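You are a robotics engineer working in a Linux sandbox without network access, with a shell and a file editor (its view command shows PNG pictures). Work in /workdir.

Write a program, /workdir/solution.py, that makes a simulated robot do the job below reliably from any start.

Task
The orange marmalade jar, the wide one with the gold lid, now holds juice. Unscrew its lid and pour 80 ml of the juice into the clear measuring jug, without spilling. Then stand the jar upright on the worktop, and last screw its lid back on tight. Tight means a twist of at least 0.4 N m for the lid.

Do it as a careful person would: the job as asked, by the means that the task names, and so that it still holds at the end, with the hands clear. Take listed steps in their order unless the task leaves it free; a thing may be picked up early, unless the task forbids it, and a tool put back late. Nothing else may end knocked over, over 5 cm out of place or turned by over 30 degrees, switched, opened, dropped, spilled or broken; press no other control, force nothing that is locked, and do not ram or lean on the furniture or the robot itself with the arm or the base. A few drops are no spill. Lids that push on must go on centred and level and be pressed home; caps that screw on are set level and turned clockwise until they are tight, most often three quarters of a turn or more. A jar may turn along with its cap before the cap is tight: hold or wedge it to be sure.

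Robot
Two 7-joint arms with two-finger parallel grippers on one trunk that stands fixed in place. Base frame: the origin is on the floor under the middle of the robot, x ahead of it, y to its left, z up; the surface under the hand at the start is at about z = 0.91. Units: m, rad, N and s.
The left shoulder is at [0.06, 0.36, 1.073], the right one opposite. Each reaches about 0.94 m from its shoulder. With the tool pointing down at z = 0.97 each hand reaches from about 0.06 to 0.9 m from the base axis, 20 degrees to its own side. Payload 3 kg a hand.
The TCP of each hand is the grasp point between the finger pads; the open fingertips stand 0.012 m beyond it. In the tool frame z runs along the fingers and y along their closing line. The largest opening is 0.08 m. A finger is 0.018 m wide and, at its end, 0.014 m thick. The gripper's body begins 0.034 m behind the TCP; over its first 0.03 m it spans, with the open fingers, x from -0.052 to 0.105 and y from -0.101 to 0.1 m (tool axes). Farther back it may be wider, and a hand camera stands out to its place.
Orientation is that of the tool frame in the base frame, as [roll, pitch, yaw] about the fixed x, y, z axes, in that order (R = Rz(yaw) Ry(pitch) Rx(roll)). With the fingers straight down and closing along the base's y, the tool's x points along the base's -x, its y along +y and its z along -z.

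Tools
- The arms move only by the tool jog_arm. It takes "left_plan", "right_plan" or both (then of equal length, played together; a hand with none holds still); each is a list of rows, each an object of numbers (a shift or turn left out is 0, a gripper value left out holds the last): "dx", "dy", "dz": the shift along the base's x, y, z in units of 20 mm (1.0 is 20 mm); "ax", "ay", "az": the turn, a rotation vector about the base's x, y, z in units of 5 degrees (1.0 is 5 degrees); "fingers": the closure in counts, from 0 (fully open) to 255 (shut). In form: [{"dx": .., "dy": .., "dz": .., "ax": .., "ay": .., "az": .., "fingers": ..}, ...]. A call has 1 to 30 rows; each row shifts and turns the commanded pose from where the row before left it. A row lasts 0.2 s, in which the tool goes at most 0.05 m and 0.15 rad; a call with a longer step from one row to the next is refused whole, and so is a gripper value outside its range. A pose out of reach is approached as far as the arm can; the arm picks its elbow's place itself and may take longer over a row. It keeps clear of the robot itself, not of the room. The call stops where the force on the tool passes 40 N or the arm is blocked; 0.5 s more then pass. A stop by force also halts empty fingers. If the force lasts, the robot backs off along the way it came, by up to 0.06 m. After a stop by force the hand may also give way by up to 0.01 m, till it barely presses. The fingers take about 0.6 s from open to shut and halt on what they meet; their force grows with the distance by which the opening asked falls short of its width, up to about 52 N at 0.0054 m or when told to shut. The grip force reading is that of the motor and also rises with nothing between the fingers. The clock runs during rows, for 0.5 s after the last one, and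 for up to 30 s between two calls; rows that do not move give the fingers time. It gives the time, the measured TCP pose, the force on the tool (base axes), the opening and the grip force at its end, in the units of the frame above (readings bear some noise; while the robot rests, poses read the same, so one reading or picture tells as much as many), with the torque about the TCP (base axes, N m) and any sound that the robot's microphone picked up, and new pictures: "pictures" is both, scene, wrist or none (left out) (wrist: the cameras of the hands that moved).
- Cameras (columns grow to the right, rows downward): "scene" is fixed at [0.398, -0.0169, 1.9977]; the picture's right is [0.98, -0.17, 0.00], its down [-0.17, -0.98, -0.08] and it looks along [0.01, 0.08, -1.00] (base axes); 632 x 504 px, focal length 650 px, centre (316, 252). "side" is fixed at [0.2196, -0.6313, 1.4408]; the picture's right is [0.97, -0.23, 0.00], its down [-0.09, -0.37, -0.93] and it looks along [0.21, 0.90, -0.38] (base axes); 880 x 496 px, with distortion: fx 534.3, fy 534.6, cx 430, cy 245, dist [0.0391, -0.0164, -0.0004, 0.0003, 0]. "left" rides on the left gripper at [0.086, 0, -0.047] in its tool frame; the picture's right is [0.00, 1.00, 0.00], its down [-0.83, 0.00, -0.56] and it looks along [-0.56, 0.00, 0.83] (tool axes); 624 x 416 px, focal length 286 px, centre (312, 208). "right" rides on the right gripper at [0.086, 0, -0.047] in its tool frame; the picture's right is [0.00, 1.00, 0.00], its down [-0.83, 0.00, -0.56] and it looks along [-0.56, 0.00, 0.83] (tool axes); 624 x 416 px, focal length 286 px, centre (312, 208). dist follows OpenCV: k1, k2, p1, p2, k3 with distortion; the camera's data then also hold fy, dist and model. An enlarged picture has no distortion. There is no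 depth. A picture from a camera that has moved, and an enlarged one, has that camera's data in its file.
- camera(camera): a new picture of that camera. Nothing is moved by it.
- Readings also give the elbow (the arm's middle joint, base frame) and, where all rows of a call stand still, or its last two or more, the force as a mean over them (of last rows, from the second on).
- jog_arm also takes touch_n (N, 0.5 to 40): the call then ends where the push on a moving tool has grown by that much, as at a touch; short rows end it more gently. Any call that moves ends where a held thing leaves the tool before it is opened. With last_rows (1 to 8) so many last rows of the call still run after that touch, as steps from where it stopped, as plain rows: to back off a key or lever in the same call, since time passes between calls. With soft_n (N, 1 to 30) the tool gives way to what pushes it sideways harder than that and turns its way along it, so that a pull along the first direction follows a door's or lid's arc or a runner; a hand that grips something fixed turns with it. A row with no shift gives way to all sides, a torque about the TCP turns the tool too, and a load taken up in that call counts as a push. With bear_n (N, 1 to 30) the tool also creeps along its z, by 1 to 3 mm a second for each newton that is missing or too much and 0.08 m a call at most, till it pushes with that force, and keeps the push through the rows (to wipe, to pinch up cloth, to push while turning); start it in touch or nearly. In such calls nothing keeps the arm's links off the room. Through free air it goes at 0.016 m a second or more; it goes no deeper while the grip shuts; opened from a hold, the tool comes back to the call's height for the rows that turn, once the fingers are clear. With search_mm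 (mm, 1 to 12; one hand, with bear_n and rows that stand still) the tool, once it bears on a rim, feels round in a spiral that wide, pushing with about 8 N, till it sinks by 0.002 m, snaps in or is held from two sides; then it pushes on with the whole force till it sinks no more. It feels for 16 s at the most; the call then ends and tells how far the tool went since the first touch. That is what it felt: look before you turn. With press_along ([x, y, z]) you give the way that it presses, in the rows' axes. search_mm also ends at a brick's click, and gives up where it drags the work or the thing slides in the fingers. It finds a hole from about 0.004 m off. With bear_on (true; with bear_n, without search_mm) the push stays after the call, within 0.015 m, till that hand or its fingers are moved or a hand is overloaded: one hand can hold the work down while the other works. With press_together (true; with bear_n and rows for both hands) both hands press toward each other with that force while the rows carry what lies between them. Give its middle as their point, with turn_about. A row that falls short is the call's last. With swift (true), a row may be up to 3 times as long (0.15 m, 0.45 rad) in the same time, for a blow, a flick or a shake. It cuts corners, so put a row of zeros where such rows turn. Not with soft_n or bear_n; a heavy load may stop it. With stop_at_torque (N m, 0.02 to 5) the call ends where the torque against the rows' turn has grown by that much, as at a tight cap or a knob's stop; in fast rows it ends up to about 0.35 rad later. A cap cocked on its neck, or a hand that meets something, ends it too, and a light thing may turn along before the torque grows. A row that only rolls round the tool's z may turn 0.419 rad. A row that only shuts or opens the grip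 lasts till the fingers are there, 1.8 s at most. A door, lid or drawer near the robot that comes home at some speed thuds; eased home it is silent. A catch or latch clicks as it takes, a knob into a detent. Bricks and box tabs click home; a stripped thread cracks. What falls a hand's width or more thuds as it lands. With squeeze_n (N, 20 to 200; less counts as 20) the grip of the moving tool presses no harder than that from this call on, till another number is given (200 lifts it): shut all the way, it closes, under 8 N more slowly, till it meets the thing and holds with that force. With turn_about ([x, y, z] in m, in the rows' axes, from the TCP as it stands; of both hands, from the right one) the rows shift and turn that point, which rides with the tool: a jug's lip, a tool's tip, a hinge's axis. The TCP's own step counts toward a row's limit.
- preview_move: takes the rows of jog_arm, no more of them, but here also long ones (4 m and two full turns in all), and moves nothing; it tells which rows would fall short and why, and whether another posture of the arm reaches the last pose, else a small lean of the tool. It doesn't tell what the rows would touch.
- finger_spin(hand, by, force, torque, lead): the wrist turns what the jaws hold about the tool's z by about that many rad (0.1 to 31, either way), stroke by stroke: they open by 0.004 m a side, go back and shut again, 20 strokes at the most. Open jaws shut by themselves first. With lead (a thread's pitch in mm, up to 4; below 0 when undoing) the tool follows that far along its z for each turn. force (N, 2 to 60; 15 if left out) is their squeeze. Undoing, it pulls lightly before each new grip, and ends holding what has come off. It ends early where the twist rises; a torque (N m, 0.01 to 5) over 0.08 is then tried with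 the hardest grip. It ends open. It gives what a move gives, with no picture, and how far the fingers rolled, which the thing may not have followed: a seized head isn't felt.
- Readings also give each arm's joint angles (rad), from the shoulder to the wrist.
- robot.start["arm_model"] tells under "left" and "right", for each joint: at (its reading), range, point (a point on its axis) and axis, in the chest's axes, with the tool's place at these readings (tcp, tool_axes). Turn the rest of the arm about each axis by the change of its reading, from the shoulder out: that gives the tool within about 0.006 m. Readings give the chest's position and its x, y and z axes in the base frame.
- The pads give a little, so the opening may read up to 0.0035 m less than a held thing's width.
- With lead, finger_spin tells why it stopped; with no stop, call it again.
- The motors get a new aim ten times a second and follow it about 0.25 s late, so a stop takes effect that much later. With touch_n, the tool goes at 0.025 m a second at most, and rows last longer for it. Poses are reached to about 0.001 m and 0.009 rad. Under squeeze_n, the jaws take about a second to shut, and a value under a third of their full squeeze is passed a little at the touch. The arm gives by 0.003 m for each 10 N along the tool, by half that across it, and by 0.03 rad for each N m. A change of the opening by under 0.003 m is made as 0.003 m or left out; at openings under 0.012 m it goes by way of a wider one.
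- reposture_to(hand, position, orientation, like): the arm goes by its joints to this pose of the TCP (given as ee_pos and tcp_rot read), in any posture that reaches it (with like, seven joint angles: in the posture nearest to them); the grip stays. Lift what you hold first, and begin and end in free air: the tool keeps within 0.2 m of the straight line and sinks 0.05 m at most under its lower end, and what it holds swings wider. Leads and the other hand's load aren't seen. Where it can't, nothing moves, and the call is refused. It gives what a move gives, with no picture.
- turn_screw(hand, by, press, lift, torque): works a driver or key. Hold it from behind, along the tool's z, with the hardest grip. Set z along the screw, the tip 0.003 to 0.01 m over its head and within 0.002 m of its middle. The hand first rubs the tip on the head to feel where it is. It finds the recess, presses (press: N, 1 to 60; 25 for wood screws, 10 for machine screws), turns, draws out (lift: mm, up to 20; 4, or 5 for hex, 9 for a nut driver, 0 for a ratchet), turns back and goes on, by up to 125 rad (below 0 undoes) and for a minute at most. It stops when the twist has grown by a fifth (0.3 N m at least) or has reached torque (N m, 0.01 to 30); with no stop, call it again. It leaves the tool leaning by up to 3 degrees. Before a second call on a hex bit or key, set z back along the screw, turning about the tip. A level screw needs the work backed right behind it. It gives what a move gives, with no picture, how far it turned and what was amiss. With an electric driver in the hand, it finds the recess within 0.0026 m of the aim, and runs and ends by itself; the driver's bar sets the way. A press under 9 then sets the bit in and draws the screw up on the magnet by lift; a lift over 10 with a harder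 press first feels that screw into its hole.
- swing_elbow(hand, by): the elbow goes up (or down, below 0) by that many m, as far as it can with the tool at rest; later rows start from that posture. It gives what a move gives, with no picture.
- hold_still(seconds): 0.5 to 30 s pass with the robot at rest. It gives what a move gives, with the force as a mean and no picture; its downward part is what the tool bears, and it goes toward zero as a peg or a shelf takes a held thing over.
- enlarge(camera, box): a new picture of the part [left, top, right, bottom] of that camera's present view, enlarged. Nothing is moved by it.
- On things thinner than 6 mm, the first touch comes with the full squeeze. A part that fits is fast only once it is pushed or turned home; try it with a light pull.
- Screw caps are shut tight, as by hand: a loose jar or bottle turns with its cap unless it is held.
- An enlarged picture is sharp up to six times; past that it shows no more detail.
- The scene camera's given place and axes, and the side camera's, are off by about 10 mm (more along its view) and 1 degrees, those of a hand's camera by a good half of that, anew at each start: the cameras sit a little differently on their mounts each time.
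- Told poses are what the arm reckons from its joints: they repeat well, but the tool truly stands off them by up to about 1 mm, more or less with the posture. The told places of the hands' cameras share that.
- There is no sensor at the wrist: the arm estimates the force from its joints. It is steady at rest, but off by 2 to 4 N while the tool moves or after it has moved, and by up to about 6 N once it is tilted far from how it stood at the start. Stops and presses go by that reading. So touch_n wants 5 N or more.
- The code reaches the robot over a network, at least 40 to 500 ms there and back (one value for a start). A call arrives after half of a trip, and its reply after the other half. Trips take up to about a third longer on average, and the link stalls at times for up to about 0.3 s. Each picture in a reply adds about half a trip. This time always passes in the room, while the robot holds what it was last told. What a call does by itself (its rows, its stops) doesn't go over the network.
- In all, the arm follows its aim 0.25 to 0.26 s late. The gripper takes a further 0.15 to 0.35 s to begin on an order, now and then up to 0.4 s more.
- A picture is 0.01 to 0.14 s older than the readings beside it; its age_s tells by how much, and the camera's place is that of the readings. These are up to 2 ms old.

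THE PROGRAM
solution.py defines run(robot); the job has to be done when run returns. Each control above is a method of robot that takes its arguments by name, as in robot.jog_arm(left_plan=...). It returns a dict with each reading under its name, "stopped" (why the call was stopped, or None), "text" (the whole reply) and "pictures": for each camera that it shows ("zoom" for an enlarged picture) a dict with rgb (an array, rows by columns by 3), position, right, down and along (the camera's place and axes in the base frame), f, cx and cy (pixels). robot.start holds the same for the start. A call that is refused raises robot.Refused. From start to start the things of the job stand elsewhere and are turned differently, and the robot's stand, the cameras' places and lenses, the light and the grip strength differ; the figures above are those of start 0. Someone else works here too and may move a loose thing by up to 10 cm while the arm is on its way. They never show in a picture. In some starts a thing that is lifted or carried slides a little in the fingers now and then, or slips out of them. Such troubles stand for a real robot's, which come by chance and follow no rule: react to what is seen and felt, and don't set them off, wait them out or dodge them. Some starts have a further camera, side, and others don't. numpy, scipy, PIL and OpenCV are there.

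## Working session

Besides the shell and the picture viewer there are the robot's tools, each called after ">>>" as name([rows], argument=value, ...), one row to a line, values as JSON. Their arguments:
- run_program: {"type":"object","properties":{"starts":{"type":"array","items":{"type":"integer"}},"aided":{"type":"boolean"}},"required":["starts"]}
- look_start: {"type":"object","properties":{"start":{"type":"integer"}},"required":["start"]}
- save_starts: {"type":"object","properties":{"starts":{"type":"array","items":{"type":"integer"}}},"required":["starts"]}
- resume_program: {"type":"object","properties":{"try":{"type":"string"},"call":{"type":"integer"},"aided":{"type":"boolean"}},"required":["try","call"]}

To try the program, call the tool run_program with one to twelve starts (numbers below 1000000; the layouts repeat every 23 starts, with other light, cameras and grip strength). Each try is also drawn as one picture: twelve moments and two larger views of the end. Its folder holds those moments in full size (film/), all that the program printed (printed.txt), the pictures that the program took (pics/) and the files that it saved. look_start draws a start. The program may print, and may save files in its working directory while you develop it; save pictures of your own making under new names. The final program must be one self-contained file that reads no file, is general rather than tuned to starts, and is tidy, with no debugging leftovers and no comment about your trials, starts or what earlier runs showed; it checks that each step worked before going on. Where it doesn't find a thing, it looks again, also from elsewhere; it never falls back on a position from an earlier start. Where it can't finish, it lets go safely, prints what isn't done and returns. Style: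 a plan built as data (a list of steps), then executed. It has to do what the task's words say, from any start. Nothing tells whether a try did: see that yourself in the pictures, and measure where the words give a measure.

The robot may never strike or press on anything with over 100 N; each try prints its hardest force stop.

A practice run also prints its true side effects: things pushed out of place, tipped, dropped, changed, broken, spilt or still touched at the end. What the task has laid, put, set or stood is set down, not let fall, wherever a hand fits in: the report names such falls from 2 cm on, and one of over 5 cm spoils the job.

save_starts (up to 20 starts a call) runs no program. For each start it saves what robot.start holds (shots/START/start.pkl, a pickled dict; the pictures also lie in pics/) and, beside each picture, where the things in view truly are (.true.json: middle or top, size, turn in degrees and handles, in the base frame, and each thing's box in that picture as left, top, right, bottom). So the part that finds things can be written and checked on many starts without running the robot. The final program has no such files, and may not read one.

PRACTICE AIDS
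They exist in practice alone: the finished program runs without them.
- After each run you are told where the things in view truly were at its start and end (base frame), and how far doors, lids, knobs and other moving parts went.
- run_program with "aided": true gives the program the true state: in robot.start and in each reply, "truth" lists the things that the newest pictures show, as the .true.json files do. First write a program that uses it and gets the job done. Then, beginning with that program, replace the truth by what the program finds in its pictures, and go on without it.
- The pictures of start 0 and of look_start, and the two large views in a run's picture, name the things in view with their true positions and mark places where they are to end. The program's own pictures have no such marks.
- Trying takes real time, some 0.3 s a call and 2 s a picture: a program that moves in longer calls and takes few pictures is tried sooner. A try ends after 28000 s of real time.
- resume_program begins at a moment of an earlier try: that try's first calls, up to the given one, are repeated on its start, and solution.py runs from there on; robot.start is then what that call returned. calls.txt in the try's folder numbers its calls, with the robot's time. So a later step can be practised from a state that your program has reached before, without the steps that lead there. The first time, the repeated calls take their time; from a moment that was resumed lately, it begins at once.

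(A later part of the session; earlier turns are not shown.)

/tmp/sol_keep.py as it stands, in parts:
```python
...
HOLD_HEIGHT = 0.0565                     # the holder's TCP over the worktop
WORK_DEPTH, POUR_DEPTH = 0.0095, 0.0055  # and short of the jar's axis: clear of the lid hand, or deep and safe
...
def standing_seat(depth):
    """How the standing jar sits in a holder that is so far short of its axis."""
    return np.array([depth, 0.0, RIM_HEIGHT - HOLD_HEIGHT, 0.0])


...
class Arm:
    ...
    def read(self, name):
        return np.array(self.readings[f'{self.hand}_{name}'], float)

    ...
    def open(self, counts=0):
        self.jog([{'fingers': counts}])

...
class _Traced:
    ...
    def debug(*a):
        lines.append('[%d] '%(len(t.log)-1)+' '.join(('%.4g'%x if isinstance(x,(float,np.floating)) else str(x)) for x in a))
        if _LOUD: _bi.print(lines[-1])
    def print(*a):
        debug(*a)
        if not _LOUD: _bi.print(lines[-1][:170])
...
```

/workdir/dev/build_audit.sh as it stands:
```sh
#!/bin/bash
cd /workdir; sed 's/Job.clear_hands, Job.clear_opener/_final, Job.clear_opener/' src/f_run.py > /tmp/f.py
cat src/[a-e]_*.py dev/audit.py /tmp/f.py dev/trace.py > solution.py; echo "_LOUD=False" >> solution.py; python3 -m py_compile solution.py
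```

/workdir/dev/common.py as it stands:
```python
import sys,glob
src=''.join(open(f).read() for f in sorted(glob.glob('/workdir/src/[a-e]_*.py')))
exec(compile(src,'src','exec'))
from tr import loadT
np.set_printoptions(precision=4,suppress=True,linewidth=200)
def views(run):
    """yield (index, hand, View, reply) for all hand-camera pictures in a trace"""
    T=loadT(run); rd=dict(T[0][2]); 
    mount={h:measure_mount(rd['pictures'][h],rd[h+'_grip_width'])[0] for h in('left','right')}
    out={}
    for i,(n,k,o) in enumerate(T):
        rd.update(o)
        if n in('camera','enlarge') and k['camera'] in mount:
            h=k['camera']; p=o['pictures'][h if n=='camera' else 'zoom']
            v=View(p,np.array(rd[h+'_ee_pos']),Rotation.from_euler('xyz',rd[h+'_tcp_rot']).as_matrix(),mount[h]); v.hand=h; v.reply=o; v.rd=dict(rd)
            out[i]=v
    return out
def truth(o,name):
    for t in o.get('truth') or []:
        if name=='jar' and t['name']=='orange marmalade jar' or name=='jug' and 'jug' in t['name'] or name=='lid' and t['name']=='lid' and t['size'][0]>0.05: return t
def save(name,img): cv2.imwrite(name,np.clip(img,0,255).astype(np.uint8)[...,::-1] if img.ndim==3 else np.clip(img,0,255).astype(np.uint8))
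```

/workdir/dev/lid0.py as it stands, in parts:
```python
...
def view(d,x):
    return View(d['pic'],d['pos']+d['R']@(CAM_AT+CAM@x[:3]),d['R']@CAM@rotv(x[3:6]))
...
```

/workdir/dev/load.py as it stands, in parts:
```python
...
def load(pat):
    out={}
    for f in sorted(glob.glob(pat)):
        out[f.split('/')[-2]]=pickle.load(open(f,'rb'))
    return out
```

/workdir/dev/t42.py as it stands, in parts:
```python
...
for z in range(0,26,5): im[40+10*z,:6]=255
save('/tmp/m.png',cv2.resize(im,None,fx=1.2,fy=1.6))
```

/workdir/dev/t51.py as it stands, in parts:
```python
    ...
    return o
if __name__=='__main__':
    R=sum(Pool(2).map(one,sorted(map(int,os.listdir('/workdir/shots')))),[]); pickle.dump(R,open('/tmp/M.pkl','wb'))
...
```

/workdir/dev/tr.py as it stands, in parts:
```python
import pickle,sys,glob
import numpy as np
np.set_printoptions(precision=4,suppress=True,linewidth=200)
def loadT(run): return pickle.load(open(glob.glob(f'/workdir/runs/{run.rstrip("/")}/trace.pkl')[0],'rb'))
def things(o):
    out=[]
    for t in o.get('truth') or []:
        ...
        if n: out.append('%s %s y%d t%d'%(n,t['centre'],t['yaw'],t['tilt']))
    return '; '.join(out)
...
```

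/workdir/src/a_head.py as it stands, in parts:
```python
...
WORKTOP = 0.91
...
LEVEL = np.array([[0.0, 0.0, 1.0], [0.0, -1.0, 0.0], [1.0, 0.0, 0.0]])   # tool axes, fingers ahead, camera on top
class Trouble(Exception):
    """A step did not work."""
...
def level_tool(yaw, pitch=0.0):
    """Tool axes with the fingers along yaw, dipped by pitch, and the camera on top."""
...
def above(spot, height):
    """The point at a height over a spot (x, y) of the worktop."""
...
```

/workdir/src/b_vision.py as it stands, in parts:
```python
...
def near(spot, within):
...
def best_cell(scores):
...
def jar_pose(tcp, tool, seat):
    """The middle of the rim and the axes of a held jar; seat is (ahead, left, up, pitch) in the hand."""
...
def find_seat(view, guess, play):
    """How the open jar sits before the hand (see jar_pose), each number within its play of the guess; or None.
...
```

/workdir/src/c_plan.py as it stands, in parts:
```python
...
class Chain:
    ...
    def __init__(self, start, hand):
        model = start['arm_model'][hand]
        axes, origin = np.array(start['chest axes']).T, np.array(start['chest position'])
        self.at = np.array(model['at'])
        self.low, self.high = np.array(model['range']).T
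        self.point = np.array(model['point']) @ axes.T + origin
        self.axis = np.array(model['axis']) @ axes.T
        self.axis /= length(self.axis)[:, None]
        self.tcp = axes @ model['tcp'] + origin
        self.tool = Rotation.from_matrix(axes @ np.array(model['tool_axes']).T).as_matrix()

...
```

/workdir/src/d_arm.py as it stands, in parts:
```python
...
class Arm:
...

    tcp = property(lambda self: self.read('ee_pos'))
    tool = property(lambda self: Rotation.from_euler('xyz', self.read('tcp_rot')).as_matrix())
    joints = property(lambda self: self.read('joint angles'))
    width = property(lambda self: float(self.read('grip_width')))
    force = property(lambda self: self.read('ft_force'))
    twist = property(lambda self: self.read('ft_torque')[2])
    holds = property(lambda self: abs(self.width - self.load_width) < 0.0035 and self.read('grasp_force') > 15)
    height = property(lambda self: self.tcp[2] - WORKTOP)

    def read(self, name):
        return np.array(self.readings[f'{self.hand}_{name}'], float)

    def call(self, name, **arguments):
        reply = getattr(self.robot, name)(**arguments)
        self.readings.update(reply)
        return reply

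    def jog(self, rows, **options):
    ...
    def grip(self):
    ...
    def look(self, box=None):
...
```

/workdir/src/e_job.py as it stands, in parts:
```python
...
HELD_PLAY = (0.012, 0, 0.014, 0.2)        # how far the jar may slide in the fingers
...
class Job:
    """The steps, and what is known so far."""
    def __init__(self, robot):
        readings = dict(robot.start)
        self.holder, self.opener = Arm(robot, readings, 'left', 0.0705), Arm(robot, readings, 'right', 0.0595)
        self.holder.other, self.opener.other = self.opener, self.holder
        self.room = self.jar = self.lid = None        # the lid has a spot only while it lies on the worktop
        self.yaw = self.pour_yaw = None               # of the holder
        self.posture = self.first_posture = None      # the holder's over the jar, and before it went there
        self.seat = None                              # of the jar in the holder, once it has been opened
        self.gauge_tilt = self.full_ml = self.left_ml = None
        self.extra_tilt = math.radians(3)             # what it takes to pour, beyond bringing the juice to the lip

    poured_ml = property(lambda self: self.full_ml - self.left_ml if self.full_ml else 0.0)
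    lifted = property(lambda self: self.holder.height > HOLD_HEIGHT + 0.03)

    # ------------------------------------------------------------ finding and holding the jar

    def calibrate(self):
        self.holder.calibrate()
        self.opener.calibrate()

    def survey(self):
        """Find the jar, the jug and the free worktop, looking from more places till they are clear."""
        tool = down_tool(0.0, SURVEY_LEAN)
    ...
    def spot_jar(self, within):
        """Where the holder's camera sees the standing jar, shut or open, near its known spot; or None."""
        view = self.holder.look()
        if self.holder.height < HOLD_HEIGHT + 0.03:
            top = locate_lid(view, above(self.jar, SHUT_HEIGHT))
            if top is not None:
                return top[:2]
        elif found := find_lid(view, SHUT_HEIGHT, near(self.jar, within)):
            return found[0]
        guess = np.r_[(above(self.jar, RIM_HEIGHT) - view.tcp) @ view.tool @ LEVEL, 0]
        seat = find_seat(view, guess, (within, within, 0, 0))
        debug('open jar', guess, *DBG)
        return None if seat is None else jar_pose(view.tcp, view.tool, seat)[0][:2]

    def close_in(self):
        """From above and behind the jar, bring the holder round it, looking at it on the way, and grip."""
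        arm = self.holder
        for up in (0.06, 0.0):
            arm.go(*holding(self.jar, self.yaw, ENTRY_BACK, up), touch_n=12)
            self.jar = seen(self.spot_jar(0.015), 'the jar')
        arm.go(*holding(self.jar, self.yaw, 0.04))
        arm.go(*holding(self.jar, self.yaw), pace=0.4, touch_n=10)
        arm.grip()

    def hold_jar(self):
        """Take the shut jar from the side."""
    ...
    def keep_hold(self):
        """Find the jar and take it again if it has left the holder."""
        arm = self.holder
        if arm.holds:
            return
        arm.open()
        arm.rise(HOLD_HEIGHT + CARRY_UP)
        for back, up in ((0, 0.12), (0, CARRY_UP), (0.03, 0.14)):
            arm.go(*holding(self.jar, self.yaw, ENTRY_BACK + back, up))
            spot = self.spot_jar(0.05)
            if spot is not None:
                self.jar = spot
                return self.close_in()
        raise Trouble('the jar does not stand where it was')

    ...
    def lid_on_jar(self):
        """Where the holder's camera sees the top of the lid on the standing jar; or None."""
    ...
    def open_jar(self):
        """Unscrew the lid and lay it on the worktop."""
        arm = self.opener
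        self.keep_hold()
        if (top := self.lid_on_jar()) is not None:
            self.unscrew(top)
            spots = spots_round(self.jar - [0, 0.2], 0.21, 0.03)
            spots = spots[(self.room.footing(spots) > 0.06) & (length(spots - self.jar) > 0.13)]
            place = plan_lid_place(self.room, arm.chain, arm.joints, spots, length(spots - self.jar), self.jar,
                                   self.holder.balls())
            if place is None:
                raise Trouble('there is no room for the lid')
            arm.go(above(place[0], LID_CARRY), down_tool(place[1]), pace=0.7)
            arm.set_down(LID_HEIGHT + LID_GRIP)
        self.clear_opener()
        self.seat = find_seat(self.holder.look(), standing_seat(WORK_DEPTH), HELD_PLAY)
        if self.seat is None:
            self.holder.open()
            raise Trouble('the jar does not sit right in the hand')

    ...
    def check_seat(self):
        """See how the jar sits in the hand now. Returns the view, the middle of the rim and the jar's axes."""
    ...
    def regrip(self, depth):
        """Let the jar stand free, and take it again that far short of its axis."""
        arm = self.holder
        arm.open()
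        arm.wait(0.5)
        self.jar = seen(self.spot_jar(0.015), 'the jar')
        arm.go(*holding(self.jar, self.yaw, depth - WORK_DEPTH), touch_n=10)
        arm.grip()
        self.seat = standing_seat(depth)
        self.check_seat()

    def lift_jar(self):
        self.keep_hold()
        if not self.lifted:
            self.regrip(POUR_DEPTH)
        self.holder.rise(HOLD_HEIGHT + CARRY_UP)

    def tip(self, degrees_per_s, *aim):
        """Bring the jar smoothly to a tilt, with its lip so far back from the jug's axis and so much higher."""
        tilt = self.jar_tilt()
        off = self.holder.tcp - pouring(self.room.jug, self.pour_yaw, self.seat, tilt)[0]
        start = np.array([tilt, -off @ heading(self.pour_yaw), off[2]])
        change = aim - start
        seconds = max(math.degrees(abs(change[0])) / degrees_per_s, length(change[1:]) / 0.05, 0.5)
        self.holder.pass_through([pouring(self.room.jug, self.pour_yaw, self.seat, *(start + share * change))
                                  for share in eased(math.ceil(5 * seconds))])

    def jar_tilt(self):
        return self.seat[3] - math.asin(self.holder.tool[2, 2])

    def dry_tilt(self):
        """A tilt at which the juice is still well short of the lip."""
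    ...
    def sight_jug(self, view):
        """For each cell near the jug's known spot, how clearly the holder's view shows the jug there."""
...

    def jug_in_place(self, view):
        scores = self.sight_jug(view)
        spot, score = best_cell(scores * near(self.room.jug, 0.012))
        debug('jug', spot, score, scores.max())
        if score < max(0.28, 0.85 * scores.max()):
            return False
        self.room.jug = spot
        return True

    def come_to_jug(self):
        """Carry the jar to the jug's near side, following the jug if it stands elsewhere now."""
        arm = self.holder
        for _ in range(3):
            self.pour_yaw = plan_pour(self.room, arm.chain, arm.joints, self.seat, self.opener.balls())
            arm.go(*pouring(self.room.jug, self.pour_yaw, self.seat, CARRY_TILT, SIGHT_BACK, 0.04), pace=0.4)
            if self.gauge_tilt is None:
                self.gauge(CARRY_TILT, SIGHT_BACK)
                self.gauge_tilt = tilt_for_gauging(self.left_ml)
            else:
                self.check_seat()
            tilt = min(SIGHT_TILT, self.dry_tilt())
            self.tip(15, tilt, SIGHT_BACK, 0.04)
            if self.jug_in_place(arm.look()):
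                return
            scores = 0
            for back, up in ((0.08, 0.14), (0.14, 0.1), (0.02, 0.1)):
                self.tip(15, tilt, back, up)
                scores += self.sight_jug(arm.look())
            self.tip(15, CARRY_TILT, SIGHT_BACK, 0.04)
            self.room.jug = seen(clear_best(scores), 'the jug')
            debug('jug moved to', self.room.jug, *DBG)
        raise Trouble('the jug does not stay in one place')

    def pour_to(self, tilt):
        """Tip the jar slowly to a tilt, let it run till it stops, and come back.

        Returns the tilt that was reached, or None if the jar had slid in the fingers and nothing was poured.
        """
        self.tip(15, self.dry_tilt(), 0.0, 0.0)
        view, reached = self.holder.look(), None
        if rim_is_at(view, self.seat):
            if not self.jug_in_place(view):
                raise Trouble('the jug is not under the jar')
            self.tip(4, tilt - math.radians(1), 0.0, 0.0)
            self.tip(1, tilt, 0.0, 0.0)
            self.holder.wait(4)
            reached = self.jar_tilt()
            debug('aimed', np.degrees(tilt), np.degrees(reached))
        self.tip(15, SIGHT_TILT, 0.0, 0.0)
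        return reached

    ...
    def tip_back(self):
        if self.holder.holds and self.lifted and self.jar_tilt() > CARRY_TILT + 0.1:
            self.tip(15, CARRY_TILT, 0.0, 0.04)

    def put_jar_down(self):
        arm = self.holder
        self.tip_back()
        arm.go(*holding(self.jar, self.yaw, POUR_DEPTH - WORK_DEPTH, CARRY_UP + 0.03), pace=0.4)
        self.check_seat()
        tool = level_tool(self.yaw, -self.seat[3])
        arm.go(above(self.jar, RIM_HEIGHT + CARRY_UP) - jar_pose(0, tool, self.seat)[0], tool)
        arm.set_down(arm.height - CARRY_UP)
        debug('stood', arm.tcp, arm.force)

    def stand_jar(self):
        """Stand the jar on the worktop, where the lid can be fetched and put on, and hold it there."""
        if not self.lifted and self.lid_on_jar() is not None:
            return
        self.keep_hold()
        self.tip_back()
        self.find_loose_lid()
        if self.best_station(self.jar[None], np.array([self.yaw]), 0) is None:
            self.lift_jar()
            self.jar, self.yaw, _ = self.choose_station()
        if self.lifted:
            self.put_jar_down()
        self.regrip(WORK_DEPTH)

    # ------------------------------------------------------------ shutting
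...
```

```bash
cd /workdir/dev; python3 t31.py 038 | awk '{print $1,$2,$3,"true",$5*1.337, $3-$5*1.337, $10,$11}'; cut -c1-170 ../runs/038_start42/log.txt | grep -v "] pull" | sed -n 8,175p
```

```text
038_start1002 gauge 81.1 true 80.4874 0.6126 share 0.98
038_start1009 gauge 79.7 true 76.8775 2.8225 share 0.93
038_start1016 gauge 77.3 true 77.4123 -0.1123 share 0.95
038_start1034 gauge 81.3 true 78.6156 2.6844 share 0.95
038_start1037 gauge 77.9 true 77.9471 -0.0471 share 0.97
038_start1043 gauge 81.9 true 80.6211 1.2789 share 0.89
038_start1044 gauge 78.0 true 76.7438 1.2562 share 0.97
038_start1051 gauge 78.2 true 78.2145 -0.0145 share 0.95
038_start1056 gauge 78.5 true 78.7493 -0.2493 share 0.96
038_start1062 gauge 82.3 true 81.557 0.743 share 0.96
038_start1072 gauge 81.1 true 79.9526 1.1474 share 0.97
[28] survey [ 0.2796 -0.1333] [0.404 0.118] 0.7041 0.2682
[28] == make room round the jar 46
[28] station [ 0.3  -0.12] -6.413
[43] == hold the jar 72.8
[54] == unscrew the lid 100.9
[83] lid place [ 0.4246 -0.2014] 150 1.296
[91] == pour 80 ml into the jug 180.1
[94] open jar [ 0.0095 -0.0002  0.0458  0.    ] [0.0088 0.0004 0.0454 0.0158] 0.931
[97] seat [ 5.2444  0.3401 45.4098 19.9901]
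[98] Could not pour 80 ml into the jug: the left hand did not get to [ 0.298 -0.12   1.136] (stopped in row 6 (left hand): the held thing left the tool; the commanded pos
[98] == pour 80 ml into the jug 189.7
[102] open jar [ 0.0654 -0.0006 -0.074   0.    ] [ 0.0627 -0.0033 -0.0738  0.031 ] 0.819
[104] open jar [ 0.0636  0.0003 -0.0153  0.    ] [ 0.0646  0.0003 -0.0158  0.0196] 0.8707
[106] open jar [0.0643 0.0006 0.0451 0.    ] [0.065  0.0006 0.0447 0.0044] 0.5948
[112] open jar [ 0.0094 -0.0004  0.0459  0.    ] [ 0.0092 -0.0001  0.0455  0.0125] 0.819
[115] seat [ 5.7437  0.1832 45.2819 16.8891]
[116] pour yaw 34.89 1.659
[120] seat [ 5.6785  0.1352 45.3067 16.6474]
[120] gauge 180.3 0.05022 1
[122] jug [0.406 0.11 ] 0.4707 0.4707
[125] seat [  4.0154   0.2535  44.9959 -52.9854]
[125] gauge 179.6 0.04837 1
[125] POURED 0 full 179.6 extra 3
[127] still 0.2117
[127] jug [0.412 0.11 ] 0.2329 0.2329
[127] Could not pour 80 ml into the jug: the jug is not under the jar.
[128] == pour 80 ml into the jug 248.5
[128] pour yaw 34.17 1.955
[130] seat [  4.0425   0.2168  44.9531 -54.0207]
[132] jug [0.406 0.112] 0.5392 0.5392
[135] seat [  4.0319   0.2248  44.9844 -53.4442]
[135] gauge 177.9 0.04717 1
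[135] POURED 1.716 full 179.6 extra 3
[137] still 0.2119
[137] jug [0.412 0.11 ] 0.2135 0.2135
[137] Could not pour 80 ml into the jug: the jug is not under the jar.
[138] == pour 80 ml into the jug 268.7
[138] pour yaw 34.38 1.943
[140] seat [  4.0458   0.2473  44.9651 -53.8337]
[142] jug [0.406 0.11 ] 0.5646 0.5646
[145] seat [  3.2699   0.2433  44.1874 -92.1602]
[145] gauge 179 0.04777 1
[145] POURED 0.5665 full 179.6 extra 3
[147] still 0.2082
[147] jug [0.4  0.11] 0.2287 0.2287
[147] Could not pour 80 ml into the jug: the jug is not under the jar.
[148] == pour 80 ml into the jug 289
[148] pour yaw 34.17 2.002
[150] seat [  3.265    0.2166  44.1986 -92.8361]
[152] jug [0.404 0.11 ] 0.5741 0.5741
[155] seat [  3.2796   0.2382  44.1874 -92.9903]
[155] gauge 178 0.04715 1
[155] POURED 1.586 full 179.6 extra 3
[157] still 0.02322
[161] seat [   3.3407    0.28     42.4395 -120.5158]
[161] gauge 179.1 0.04759 1
[161] POURED 0.419 full 179.6 extra 3
[163] still 0.2097
[163] jug [0.4  0.11] 0.2884 0.2884
[166] aimed 73.13 73.01
[170] seat [   3.3574    0.2634   42.4576 -119.2352]
[170] gauge 135.5 0.05722 1
[170] POURED 44.08 full 179.6 extra 3
[172] still 0.08473
[172] jug [0.404 0.11 ] 0.4773 0.4773
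[175] aimed 78.47 78.47
[179] seat [   1.5512    0.2282   41.9748 -178.4665]
[179] gauge 125.3 0.06124 1
[179] POURED 54.26 full 179.6 extra 4.119
[181] still 0.1813
[181] jug [0.406 0.112] 0.5108 0.5108
[184] aimed 77.24 77.6
[188] seat [   0.6734    0.1888   41.4962 -214.191 ]
[188] gauge 114.2 0.06331 1
[188] POURED 65.32 full 179.6 extra 4.119
[190] still 0.1855
[190] jug [0.406 0.112] 0.4802 0.4802
[193] aimed 77.87 77.49
[197] seat [   0.6818    0.2043   41.5062 -213.0062]
[197] gauge 114.1 0.06214 0.9778
[197] POURED 65.46 full 179.6 extra 4.119
[199] still 0.1963
[199] jug [0.404 0.114] 0.5053 0.5053
[202] aimed 79.61 76.19
[206] seat [   0.6516    0.2029   41.5105 -213.2661]
[206] gauge 103.2 0.06501 0.9556
[206] POURED 76.37 full 179.6 extra 5.259
[208] still 0.2
[208] jug [0.402 0.114] 0.4574 0.4574
[211] aimed 76.69 76.95
[215] seat [   0.6521    0.1865   41.5358 -212.3389]
[215] gauge 103.1 0.06475 1
[215] POURED 76.47 full 179.6 extra 2.187
[217] still 0.198
[217] jug [0.404 0.114] 0.495 0.495
[220] aimed 77.45 77.42
[221] Could not pour 80 ml into the jug: the juice does not run.
[222] == pour 80 ml into the jug 470.3
[222] pour yaw 34.45 2.023
[224] seat [   0.6912    0.2062   41.4747 -214.1325]
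[226] jug [0.406 0.112] 0.51 0.51
[229] seat [   3.877     0.2382   41.3996 -235.2517]
[229] gauge 103.6 0.06516 1
[229] POURED 75.98 full 179.6 extra 2.935
[231] still 0.2026
[231] jug [0.406 0.112] 0.4504 0.4504
[234] aimed 77.37 75.55
[238] seat [   3.8596    0.2386   41.3577 -238.3735]
[238] gauge 102.4 0.06498 1
[238] POURED 77.2 full 179.6 extra 2.935
[238] == stand the jar upright 506.5
[241] loose lid [ 0.423  -0.2087] 0.979 1
[242] lid place [ 0.423  -0.2087] 150 1.244
[244] seat [   5.6148    0.4215   41.4549 -199.1399]
[247] stood [ 0.2892 -0.1215  0.9731] [-0.1 -0.4  1.5]
[250] open jar [0.0057 0.0004 0.0408 0.    ] [ 0.0227  0.0003  0.0391 -0.0152] 0.6207
[253] seat [ 2.6709  0.3743 45.6067 17.2382]
[253] == screw the lid on tight 536.2
[253] lid place [ 0.423  -0.2087] 150 1.244
[264] lid off by [ 2.2685  0.2029 -0.8755] 0.7639
[274] turned [ 0.3099 -0.124   1.0215] 89.69 0.02 0.07 0.19 False
[275] turned [ 0.31   -0.1242  1.0214] 74.79 0.03 0.06 0.16 False
[276] turned [ 0.31   -0.1242  1.0212] 59.84 -0.04 -0.03 0.21 False
[277] turned [ 0.3098 -0.1241  1.0212] 44.59 0.02 0.03 0.15 False
[278] turned [ 0.3098 -0.1243  1.021 ] 29.87 0.03 0.04 0.14 False
[279] turned [ 0.3097 -0.1243  1.0209] 14.51 0.05 0.01 0.07 False
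[283] turned [ 0.3097 -0.124   1.0193] 89.74 0.055 0.08 -0.19 False
[284] turned [ 0.3097 -0.1241  1.0192] 74.9 0.05 0.19 -0.07 False
[285] turned [ 0.3099 -0.124   1.019 ] 60.12 -0.04 -0.08 -0.16 False
[286] turned [ 0.3096 -0.124   1.019 ] 45 0.15 0.16 -0.3 False
[287] turned [ 0.3098 -0.1242  1.0188] 30.33 -0.01 0.03 -0.11 False
[288] turned [ 0.31   -0.1241  1.0186] 15.09 -0.04 0.03 -0.05 False
[290] Could not screw the lid on tight: the right hand did not get to [ 0.31  -0.124  1.02 ] (stopped in row 16 (right hand): the force on the tool passed its limit at 44
[293] == stand the jar upright 617.6
[294] == screw the lid on tight 617.6
[297] Could not screw the lid on tight: the right arm would meet the other one.
[300] == stand the jar upright 628.5
[301] == screw the lid on tight 628.5
[304] Could not screw the lid on tight: the right arm would meet the other one.
[307] == stand the jar upright 639.5
[308] == screw the lid on tight 639.5
[311] Could not screw the lid on tight: the right arm would meet the other one.
[313] == stand the jar upright 649.3
[314] == screw the lid on tight 649.3
[317] Could not screw the lid on tight: the right arm would meet the other one.
[320] == stand the jar upright 660.2
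[321] == screw the lid on tight 660.2
[324] Could not screw the lid on tight: the right arm would meet the other one.
[324] Giving up: the right arm would meet the other one. Not done: screw the lid on tight; take the hands away
```

View /workdir/runs/038_start42/film.png

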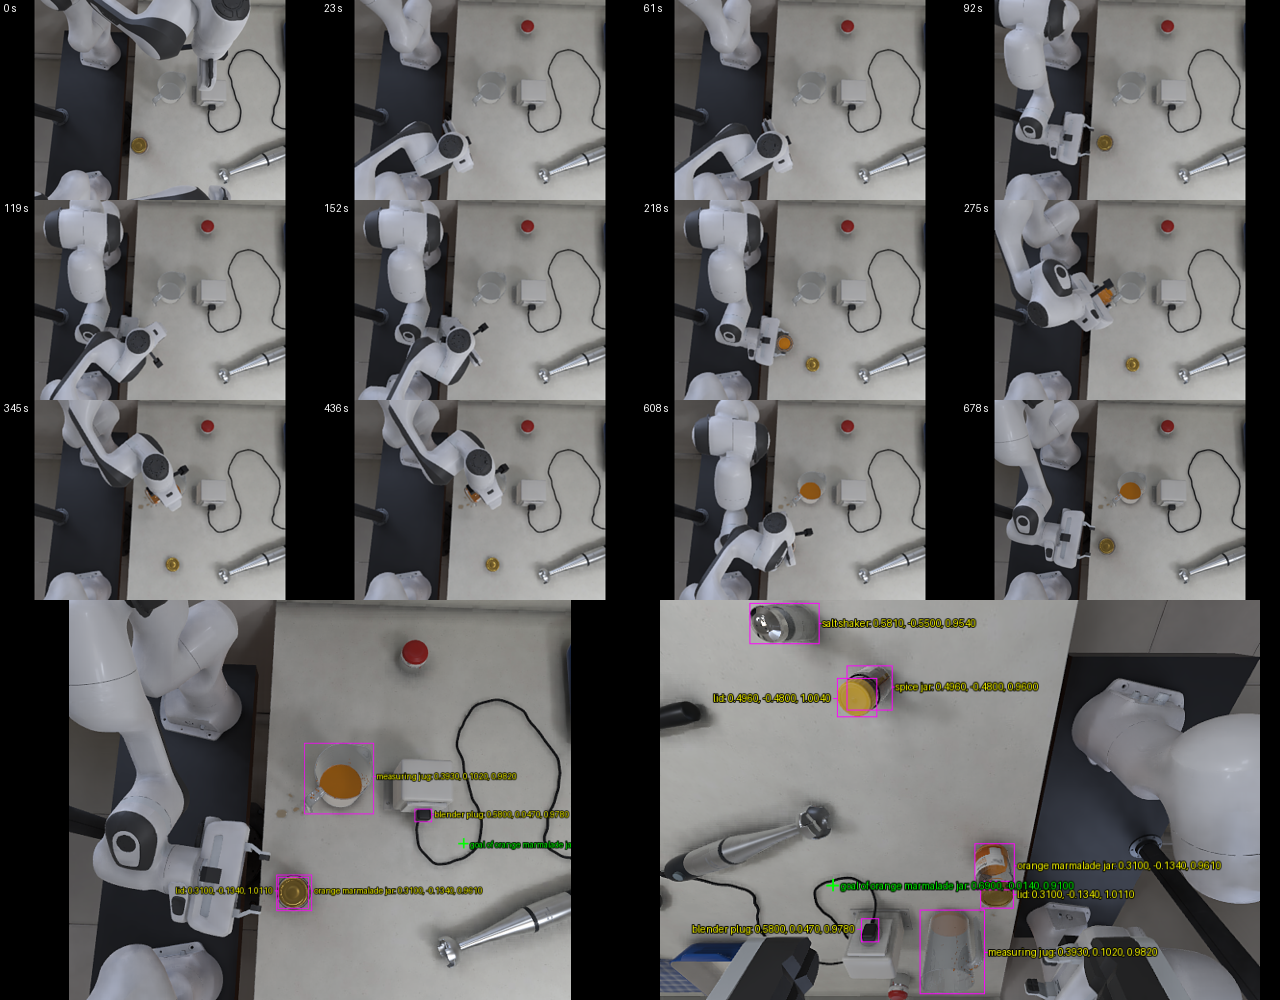

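```bash
cd /workdir/dev; ls ../runs/038_start42/film | head -20; cat > t53.py <<'E'
from common import *
import sys,json,re
ims=[]
for r in sorted(sum((glob.glob(f'/workdir/runs/{p}*') for p in sys.argv[1:]),[])):
    try:
        L=open(r+'/log.txt').read(); full=float(re.findall(r'full ([\d.]+)',L)[-1]); n=L.count('aimed')
        jug=np.array([float(x) for x in re.findall(r'\] jug \[([^\]]*)\]',L)[-1].split()])
    except Exception as e: continue
    c=json.load(open(r+'/pics/000_scene.json')); f=sorted(glob.glob(r+'/film/*'))[-1]
    im=cv2.imread(f)[...,::-1]; c=c.get('camera',c) if isinstance(c.get('camera'),dict) else c
    p=above(jug,0.0)-c['position']; s=im.shape[1]/632
    u,v=(s*(c['f']*(p@c[k])/(p@c['along'])+c[m]) for k,m in(('right','cx'),('down','cy')))
    h=85*s; M=np.array([[2*h/280,0,u-h],[0,2*h/280,v-h]]); o=cv2.warpAffine(np.ascontiguousarray(im),M,(280,280),flags=cv2.WARP_INVERSE_MAP|cv2.INTER_CUBIC)
    cv2.putText(o,'%s %.0f x%d'%(r.split('/')[-1].replace('start',''),full,n),(3,14),0,.5,(255,0,0)); ims.append((full,o))
ims=[o for _,o in sorted(ims,key=lambda x:-x[0])][:30]; ims+=[ims[0]*0]*(-len(ims)%6)
save('/tmp/m.png',np.vstack([np.hstack(ims[i:i+6]) for i in range(0,len(ims),6)]))
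E
python3 t53.py 032 033 038
```

```text
00_0s.png
01_23s.png
02_61s.png
03_92s.png
04_119s.png
05_152s.png
06_218s.png
07_275s.png
08_345s.png
09_436s.png
10_608s.png
11_678s.png
```

View /tmp/m.png

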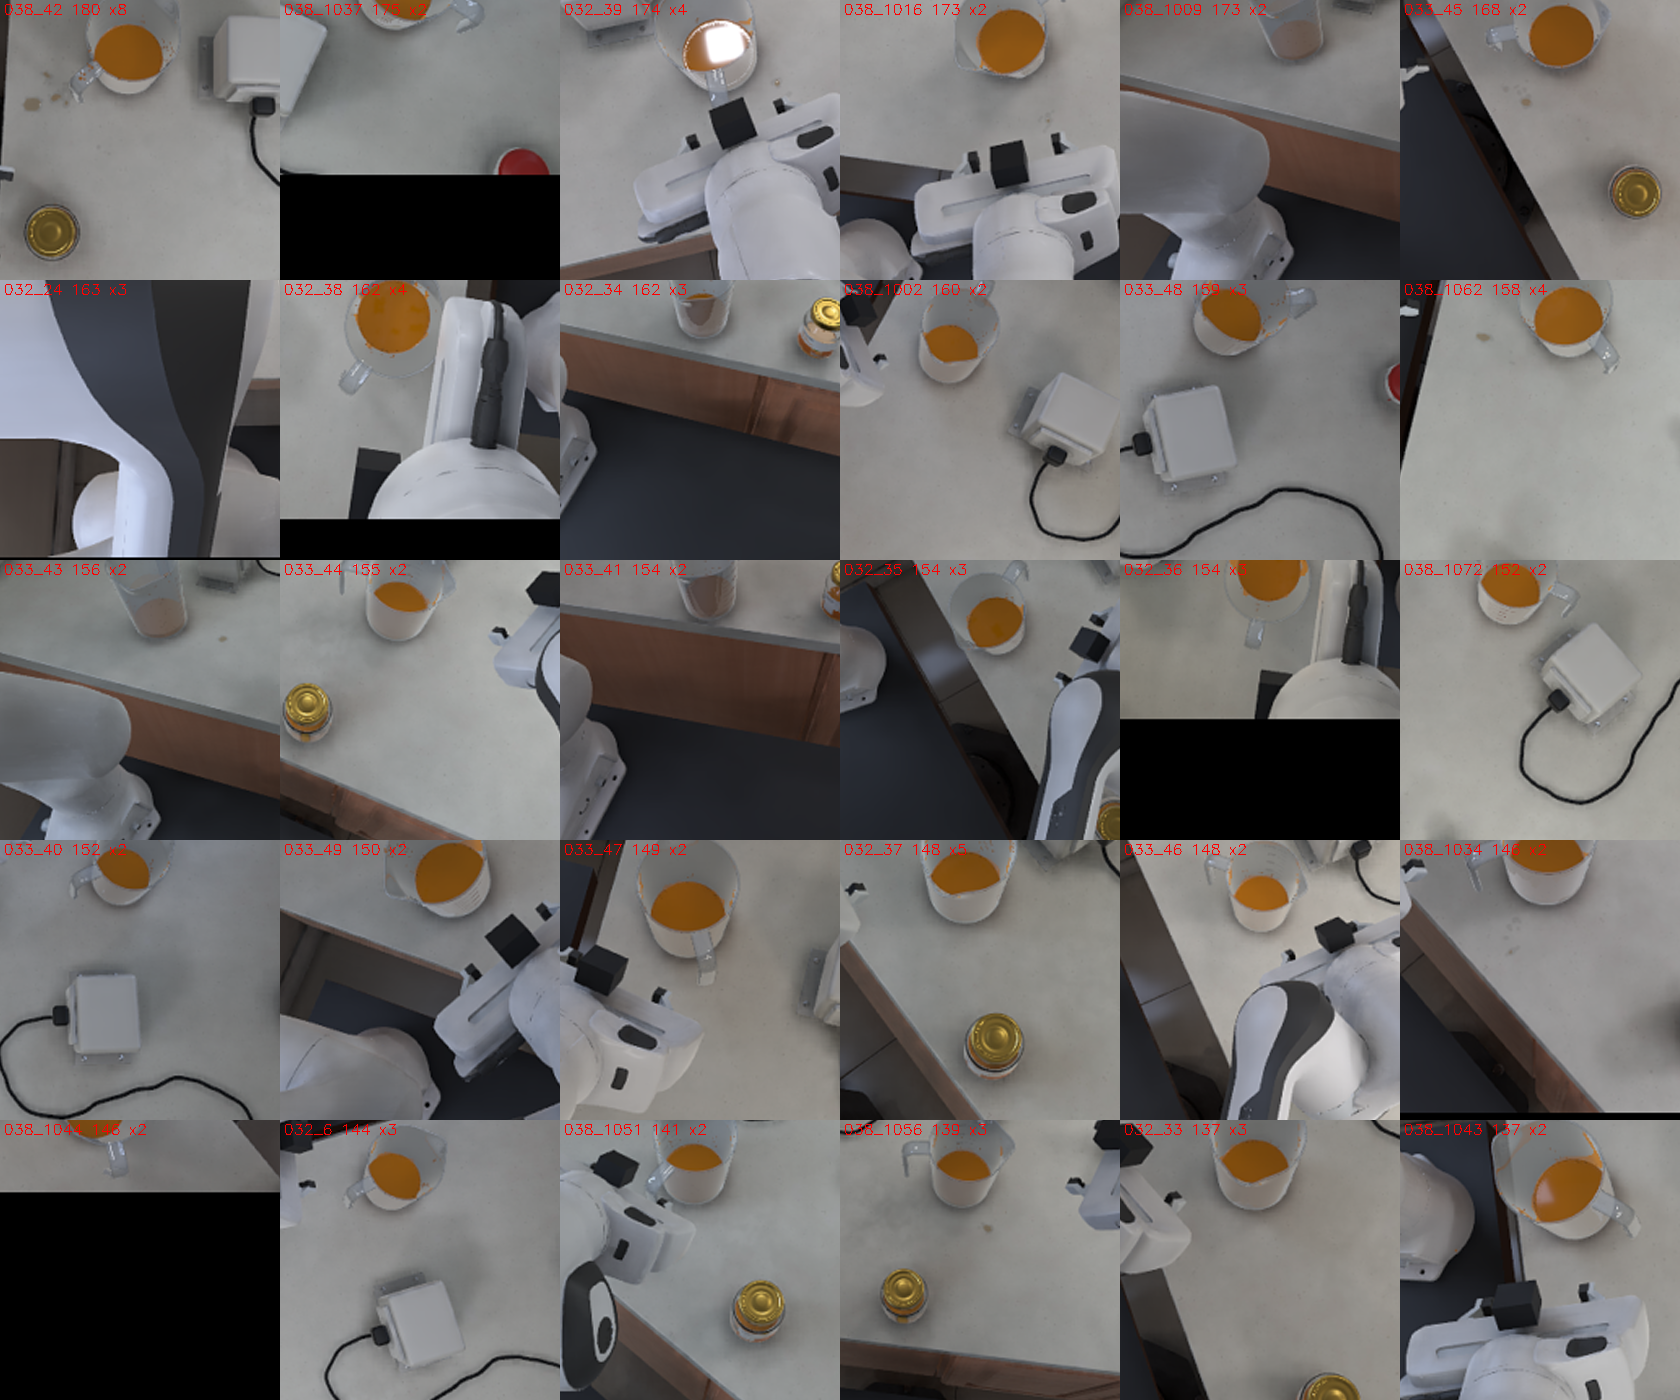

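```bash
cd /workdir/dev; cat > t54.py <<'E'
from common import *
import re
from multiprocessing import Pool
def one(r):
    run=r.split('/')[-1]; L=open(r+'/log.txt').read().split('\n'); V=views(run); o=[]; seat=None
    for i,l in enumerate(L):
        if '] seat [' in l: seat=np.array([float(x) for x in l.split('seat [')[1].split(']')[0].split()])/1000
        if '] jug [' in l:
            k=int(l[1:l.index(']')]); jug=np.array([float(x) for x in l.split('jug [')[1].split(']')[0].split()]); v=V[k]
            j=Job.__new__(Job); j.seat=seat; j.room=type('R',(),dict(jug=jug)); s=j.sight_jug(v)
            o.append((run,k,'pour' if 'still' in L[i-1] else 'sight',np.degrees(seat[3]+math.atan2(-v.tool[2,2],v.tool[2,0])),(s*near(jug,.012)).max(),(s*~near(jug,.03)).max(),(s*(near(jug,.06)&~near(jug,.03))).max()))
    return o
if __name__=='__main__':
    R=sum(Pool(2).map(one,sorted(glob.glob('/workdir/runs/03[238]_*'))),[])
    for kind in('sight','pour'):
        S=sorted([r for r in R if r[2]==kind],key=lambda r:r[4]); print(kind,len(S),'false',np.percentile([r[5] for r in S],[5,50,95,100]),np.percentile([r[6] for r in S],[5,50,95,100]))
        for r in S[:9]: print(r[0],r[1],'tilt %.0f on %.2f off %.2f %.2f'%r[3:])
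E
python3 t54.py
```

```text
sight 34 false [0.1888 0.2205 0.2743 0.2989] [0.1497 0.1814 0.212  0.2291]
032_start39 74 tilt 50 on 0.42 off 0.26 0.16
033_start46 76 tilt 50 on 0.45 off 0.26 0.23
038_start1051 76 tilt 50 on 0.46 off 0.29 0.15
038_start42 122 tilt 50 on 0.47 off 0.23 0.19
033_start40 85 tilt 50 on 0.48 off 0.23 0.15
038_start1062 109 tilt 50 on 0.49 off 0.20 0.16
038_start42 226 tilt 50 on 0.51 off 0.21 0.15
038_start1002 91 tilt 50 on 0.51 off 0.22 0.17
032_start24 75 tilt 50 on 0.52 off 0.23 0.15
pour 86 false [0.1531 0.1902 0.2238 0.2535] [0.1166 0.1476 0.2202 0.2535]
038_start42 137 tilt 54 on 0.21 off 0.20 0.17
038_start42 147 tilt 54 on 0.23 off 0.21 0.15
038_start42 127 tilt 54 on 0.23 off 0.22 0.18
038_start42 163 tilt 54 on 0.29 off 0.20 0.17
032_start24 80 tilt 56 on 0.30 off 0.20 0.13
032_start39 79 tilt 55 on 0.31 off 0.22 0.12
033_start48 96 tilt 57 on 0.32 off 0.19 0.13
038_start1002 96 tilt 57 on 0.33 off 0.17 0.13
038_start1044 81 tilt 59 on 0.33 off 0.21 0.18
```

```bash
cd /workdir/dev; python3 - <<'E'
from common import *
import re
T=loadT('038_start42')
for i in [*range(247,254),288,289,290,291,292,*range(324,len(T))]:
    n,k,o=T[i]
    if 'left_ee_pos' in o: print(i,n,np.array(o['left_ee_pos']),round(o['left_grip_width'],4),np.array(o['left_ft_force']),np.array(o['right_ee_pos']),np.array(o['right_ft_force']),str(o['stopped'])[:40])
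S=[]
for f in glob.glob('/workdir/runs/03[238]_*/log.txt'):
    L=open(f).read().split('\n')
    for i,l in enumerate(L):
        if 'open jar' in l and '] seat [' in L[i+1]: S.append([float(x) for x in L[i+1].split('seat [')[1].split(']')[0].split()]+['screw' in L[i+2]])
S=np.array(S)
for w in(0,1): print(np.sort(S[S[:,4]==w,0]).round(1))
E
```

```text
247 jog_arm [ 0.2892 -0.1215  0.9731] 0.0692 [-0.1 -0.4  1.5] [ 0.3798 -0.4796  1.3005] [-0.1 -2.   1.3] stopped in row 14 (left hand): the force
248 jog_arm [ 0.2892 -0.1215  0.9732] 0.08 [ 0.  -1.   1.5] [ 0.3798 -0.4797  1.3005] [-0.1 -2.   1.3] None
249 hold_still [ 0.2892 -0.1215  0.9731] 0.08 [ 0.  -0.6  1.6] [ 0.3798 -0.4797  1.3005] [-0.1 -2.   1.4] None
251 jog_arm [ 0.3086 -0.1243  0.9662] 0.08 [ 1.4 -2.5  0.9] [ 0.3798 -0.4798  1.3004] [ 0.1 -2.5  1.3] None
252 jog_arm [ 0.3091 -0.1241  0.9658] 0.0692 [ 2.  -2.2  0.7] [ 0.3798 -0.4797  1.3005] [ 0.1 -2.4  1.4] None
288 jog_arm [ 0.3094 -0.1237  0.9659] 0.0692 [ 1.9  2.8 -0.4] [ 0.31   -0.1241  1.0186] [-1.2 -5.4  5. ] None
289 jog_arm [ 0.3092 -0.1241  0.9658] 0.0692 [ 2.   0.6 -0.6] [ 0.3099 -0.1245  1.0185] [-0.6 -0.9  1. ] None
290 jog_arm [ 0.3028 -0.135   0.96  ] 0.072 [-2.5  9.8  0. ] [ 0.3111 -0.119   1.0209] [  3.  -14.3   6.8] stopped in row 16 (right hand): the forc
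291 jog_arm [ 0.3023 -0.1328  0.9605] 0.0719 [-1.2  8.8 -0.5] [ 0.3102 -0.1155  1.0222] [ 2.1 -9.4  6.6] None
292 jog_arm [ 0.3035 -0.1355  0.9638] 0.0705 [1.6 0.6 0.4] [ 0.309  -0.1137  1.1589] [ 0.8 -1.2  0.7] None
325 jog_arm [ 0.3034 -0.1356  0.9634] 0.0705 [ 1.3 -1.2  0.2] [ 0.3191 -0.1256  1.1591] [-0.7 -0.7  1.4] None
326 jog_arm [ 0.3034 -0.1356  0.9633] 0.0705 [ 1.4 -1.3  0.3] [ 0.319  -0.1246  1.1601] [-1.4 -0.4  1.2] None
327 jog_arm [ 0.3034 -0.1356  0.9633] 0.0705 [ 2.6 -0.6  1.5] [ 0.3795 -0.4805  1.3009] [0.  0.1 1.4] None
328 jog_arm [ 0.3036 -0.1357  0.964 ] 0.08 [ 2.1 -0.7  1.1] [ 0.3798 -0.4801  1.3008] [0.4 0.  1.1] None
329 jog_arm [ 0.2552 -0.1181  0.9636] 0.08 [2.8 0.  1.2] [ 0.3799 -0.4804  1.3006] [0.7 0.7 1.6] None
330 jog_arm [ 0.2544 -0.1182  1.1366] 0.08 [ 0.8  0.2 -0.4] [ 0.3799 -0.4803  1.3006] [ 0.1 -0.1  1.1] None
[4.2 4.9 5.  5.  5.  5.1 5.1 5.1 5.2 5.2 5.2 5.4 5.4 5.4 5.4 5.5 5.5 5.6 5.6 5.6 5.6 5.6 5.7 5.7 5.7 5.7 5.7 5.8 5.8 5.9 6.3]
[ 2.7  8.9  9.   9.2  9.2  9.3  9.3  9.3  9.3  9.4  9.4  9.5  9.5  9.5  9.7  9.7  9.8  9.8  9.9  9.9  9.9 10.  10.  10.  10.1 10.3 10.3 10.3 10.5 11.3]
```

```bash
cd /workdir; python3 - <<'E'
def edit(p,*pairs):
    s=open(p).read()
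    for a,b in pairs:
        assert s.count(a)==1,a
        s=s.replace(a,b)
    open(p,'w').write(s)
edit('src/d_arm.py',("    height = property(lambda self: self.tcp[2] - WORKTOP)\n","    height = property(lambda self: self.tcp[2] - WORKTOP)\n    dip = property(lambda self: math.atan2(-self.tool[2, 2], self.tool[2, 0]))\n"))
edit('src/e_job.py',
("        self.seat = None                              # of the jar in the holder, once it has been opened\n","        self.seat = None                              # of the jar in the holder\n"),
("    lifted = property(lambda self: self.holder.height > HOLD_HEIGHT + 0.03)\n","    lifted = property(lambda self: self.holder.height > HOLD_HEIGHT + 0.03)\n    jar_tilt = property(lambda self: self.seat[3] + self.holder.dip)\n"),
('''    def jar_tilt(self):
        return self.seat[3] - math.asin(self.holder.tool[2, 2])

''',''),
("        tilt = self.jar_tilt()\n","        tilt = self.jar_tilt\n"),
("reached = self.jar_tilt()","reached = self.jar_tilt"),
("self.jar_tilt() > CARRY","self.jar_tilt > CARRY"),
("        if self.holder.height < HOLD_HEIGHT + 0.03:\n            top","        if not self.lifted:\n            top"),
("@ view.tool @ LEVEL, 0]","@ view.tool @ LEVEL, -self.holder.dip]"),
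('''pace=0.4, touch_n=10)
        arm.grip()
''','''pace=0.4, touch_n=10)
        arm.grip()
        self.seat = standing_seat(WORK_DEPTH)
'''),
('''        """Find the jar and take it again if it has left the holder."""
        arm = self.holder
        if arm.holds:
            return
''','''        """Keep track of the jar's spot; find the jar and take it again if it has left the holder."""
        arm = self.holder
        if arm.holds:
            if not self.lifted:
                self.jar = jar_pose(arm.tcp, arm.tool, self.seat)[0][:2]
            return
'''),
('''        self.seat = find_seat(self.holder.look(), standing_seat(WORK_DEPTH), HELD_PLAY)
        if self.seat is None:
''','''        if find_seat(self.holder.look(), self.seat, HELD_PLAY) is None:
'''),
('''        self.seat = standing_seat(depth)
        self.check_seat()

''','''        self.seat = standing_seat(depth)

    def seat_jar(self, depth):
        """Take the open jar again till it is seen to sit as it should."""
        for _ in range(3):
            self.regrip(depth)
            self.check_seat()
            if abs(self.seat[0] - depth) < 0.003:
                return
        raise Trouble('the jar does not sit right in the hand')

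'''),
("            self.regrip(POUR_DEPTH)","            self.seat_jar(POUR_DEPTH)"),
('''    def jug_in_place(self, view):
        scores = self.sight_jug(view)
        spot, score = best_cell(scores * near(self.room.jug, 0.012))
        debug('jug', spot, score, scores.max())
        if score < max(0.28, 0.85 * scores.max()):
            return False
        self.room.jug = spot
        return True
''','''    def confirm_jug(self, view, least):
        """The jug's spot, if the view shows it with at least that score where it was, and not elsewhere; or None."""
        scores = self.sight_jug(view)
        spot, score = best_cell(scores * near(self.room.jug, 0.012))
        debug('jug', spot, score, scores.max())
        return spot if score > max(least, 0.75 * scores.max()) else None
'''),
('''            if self.jug_in_place(arm.look()):
                return
''','''            if (spot := self.confirm_jug(arm.look(), 0.3)) is not None:
                self.room.jug = spot
                return
'''),
("            if not self.jug_in_place(view):","            if self.confirm_jug(view, 0.15) is None:"),
("tool = level_tool(self.yaw, -self.seat[3])","tool = level_tool(self.yaw, max(-self.seat[3], 0))"),
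('''        if not self.lifted and self.lid_on_jar() is not None:
            return
        self.keep_hold()
''','''        self.keep_hold()
        if not self.lifted and self.lid_on_jar() is not None:
            return self.regrip(WORK_DEPTH)
'''),
('''            self.put_jar_down()
        self.regrip(WORK_DEPTH)
''','''            self.put_jar_down()
        self.seat_jar(WORK_DEPTH)
'''),
)
E
dev/build_audit.sh; grep -n "self.lid\b" src/e_job.py
```

```text
30:        self.room = self.jar = self.lid = None        # the lid has a spot only while it lies on the worktop
72:            if self.lid is None or length(spot - self.lid) > 0.09 and self.way_to_lid(spot, at):
77:        return plan_lid_place(self.room, self.opener.chain, self.opener.joints, self.lid[None], [0], jar,
194:                self.lid = found[0]
410:        if self.lid is None:
416:            self.take_lid(self.lid, LID_HEIGHT, down_tool(way[1]))
418:        self.lid = None
```

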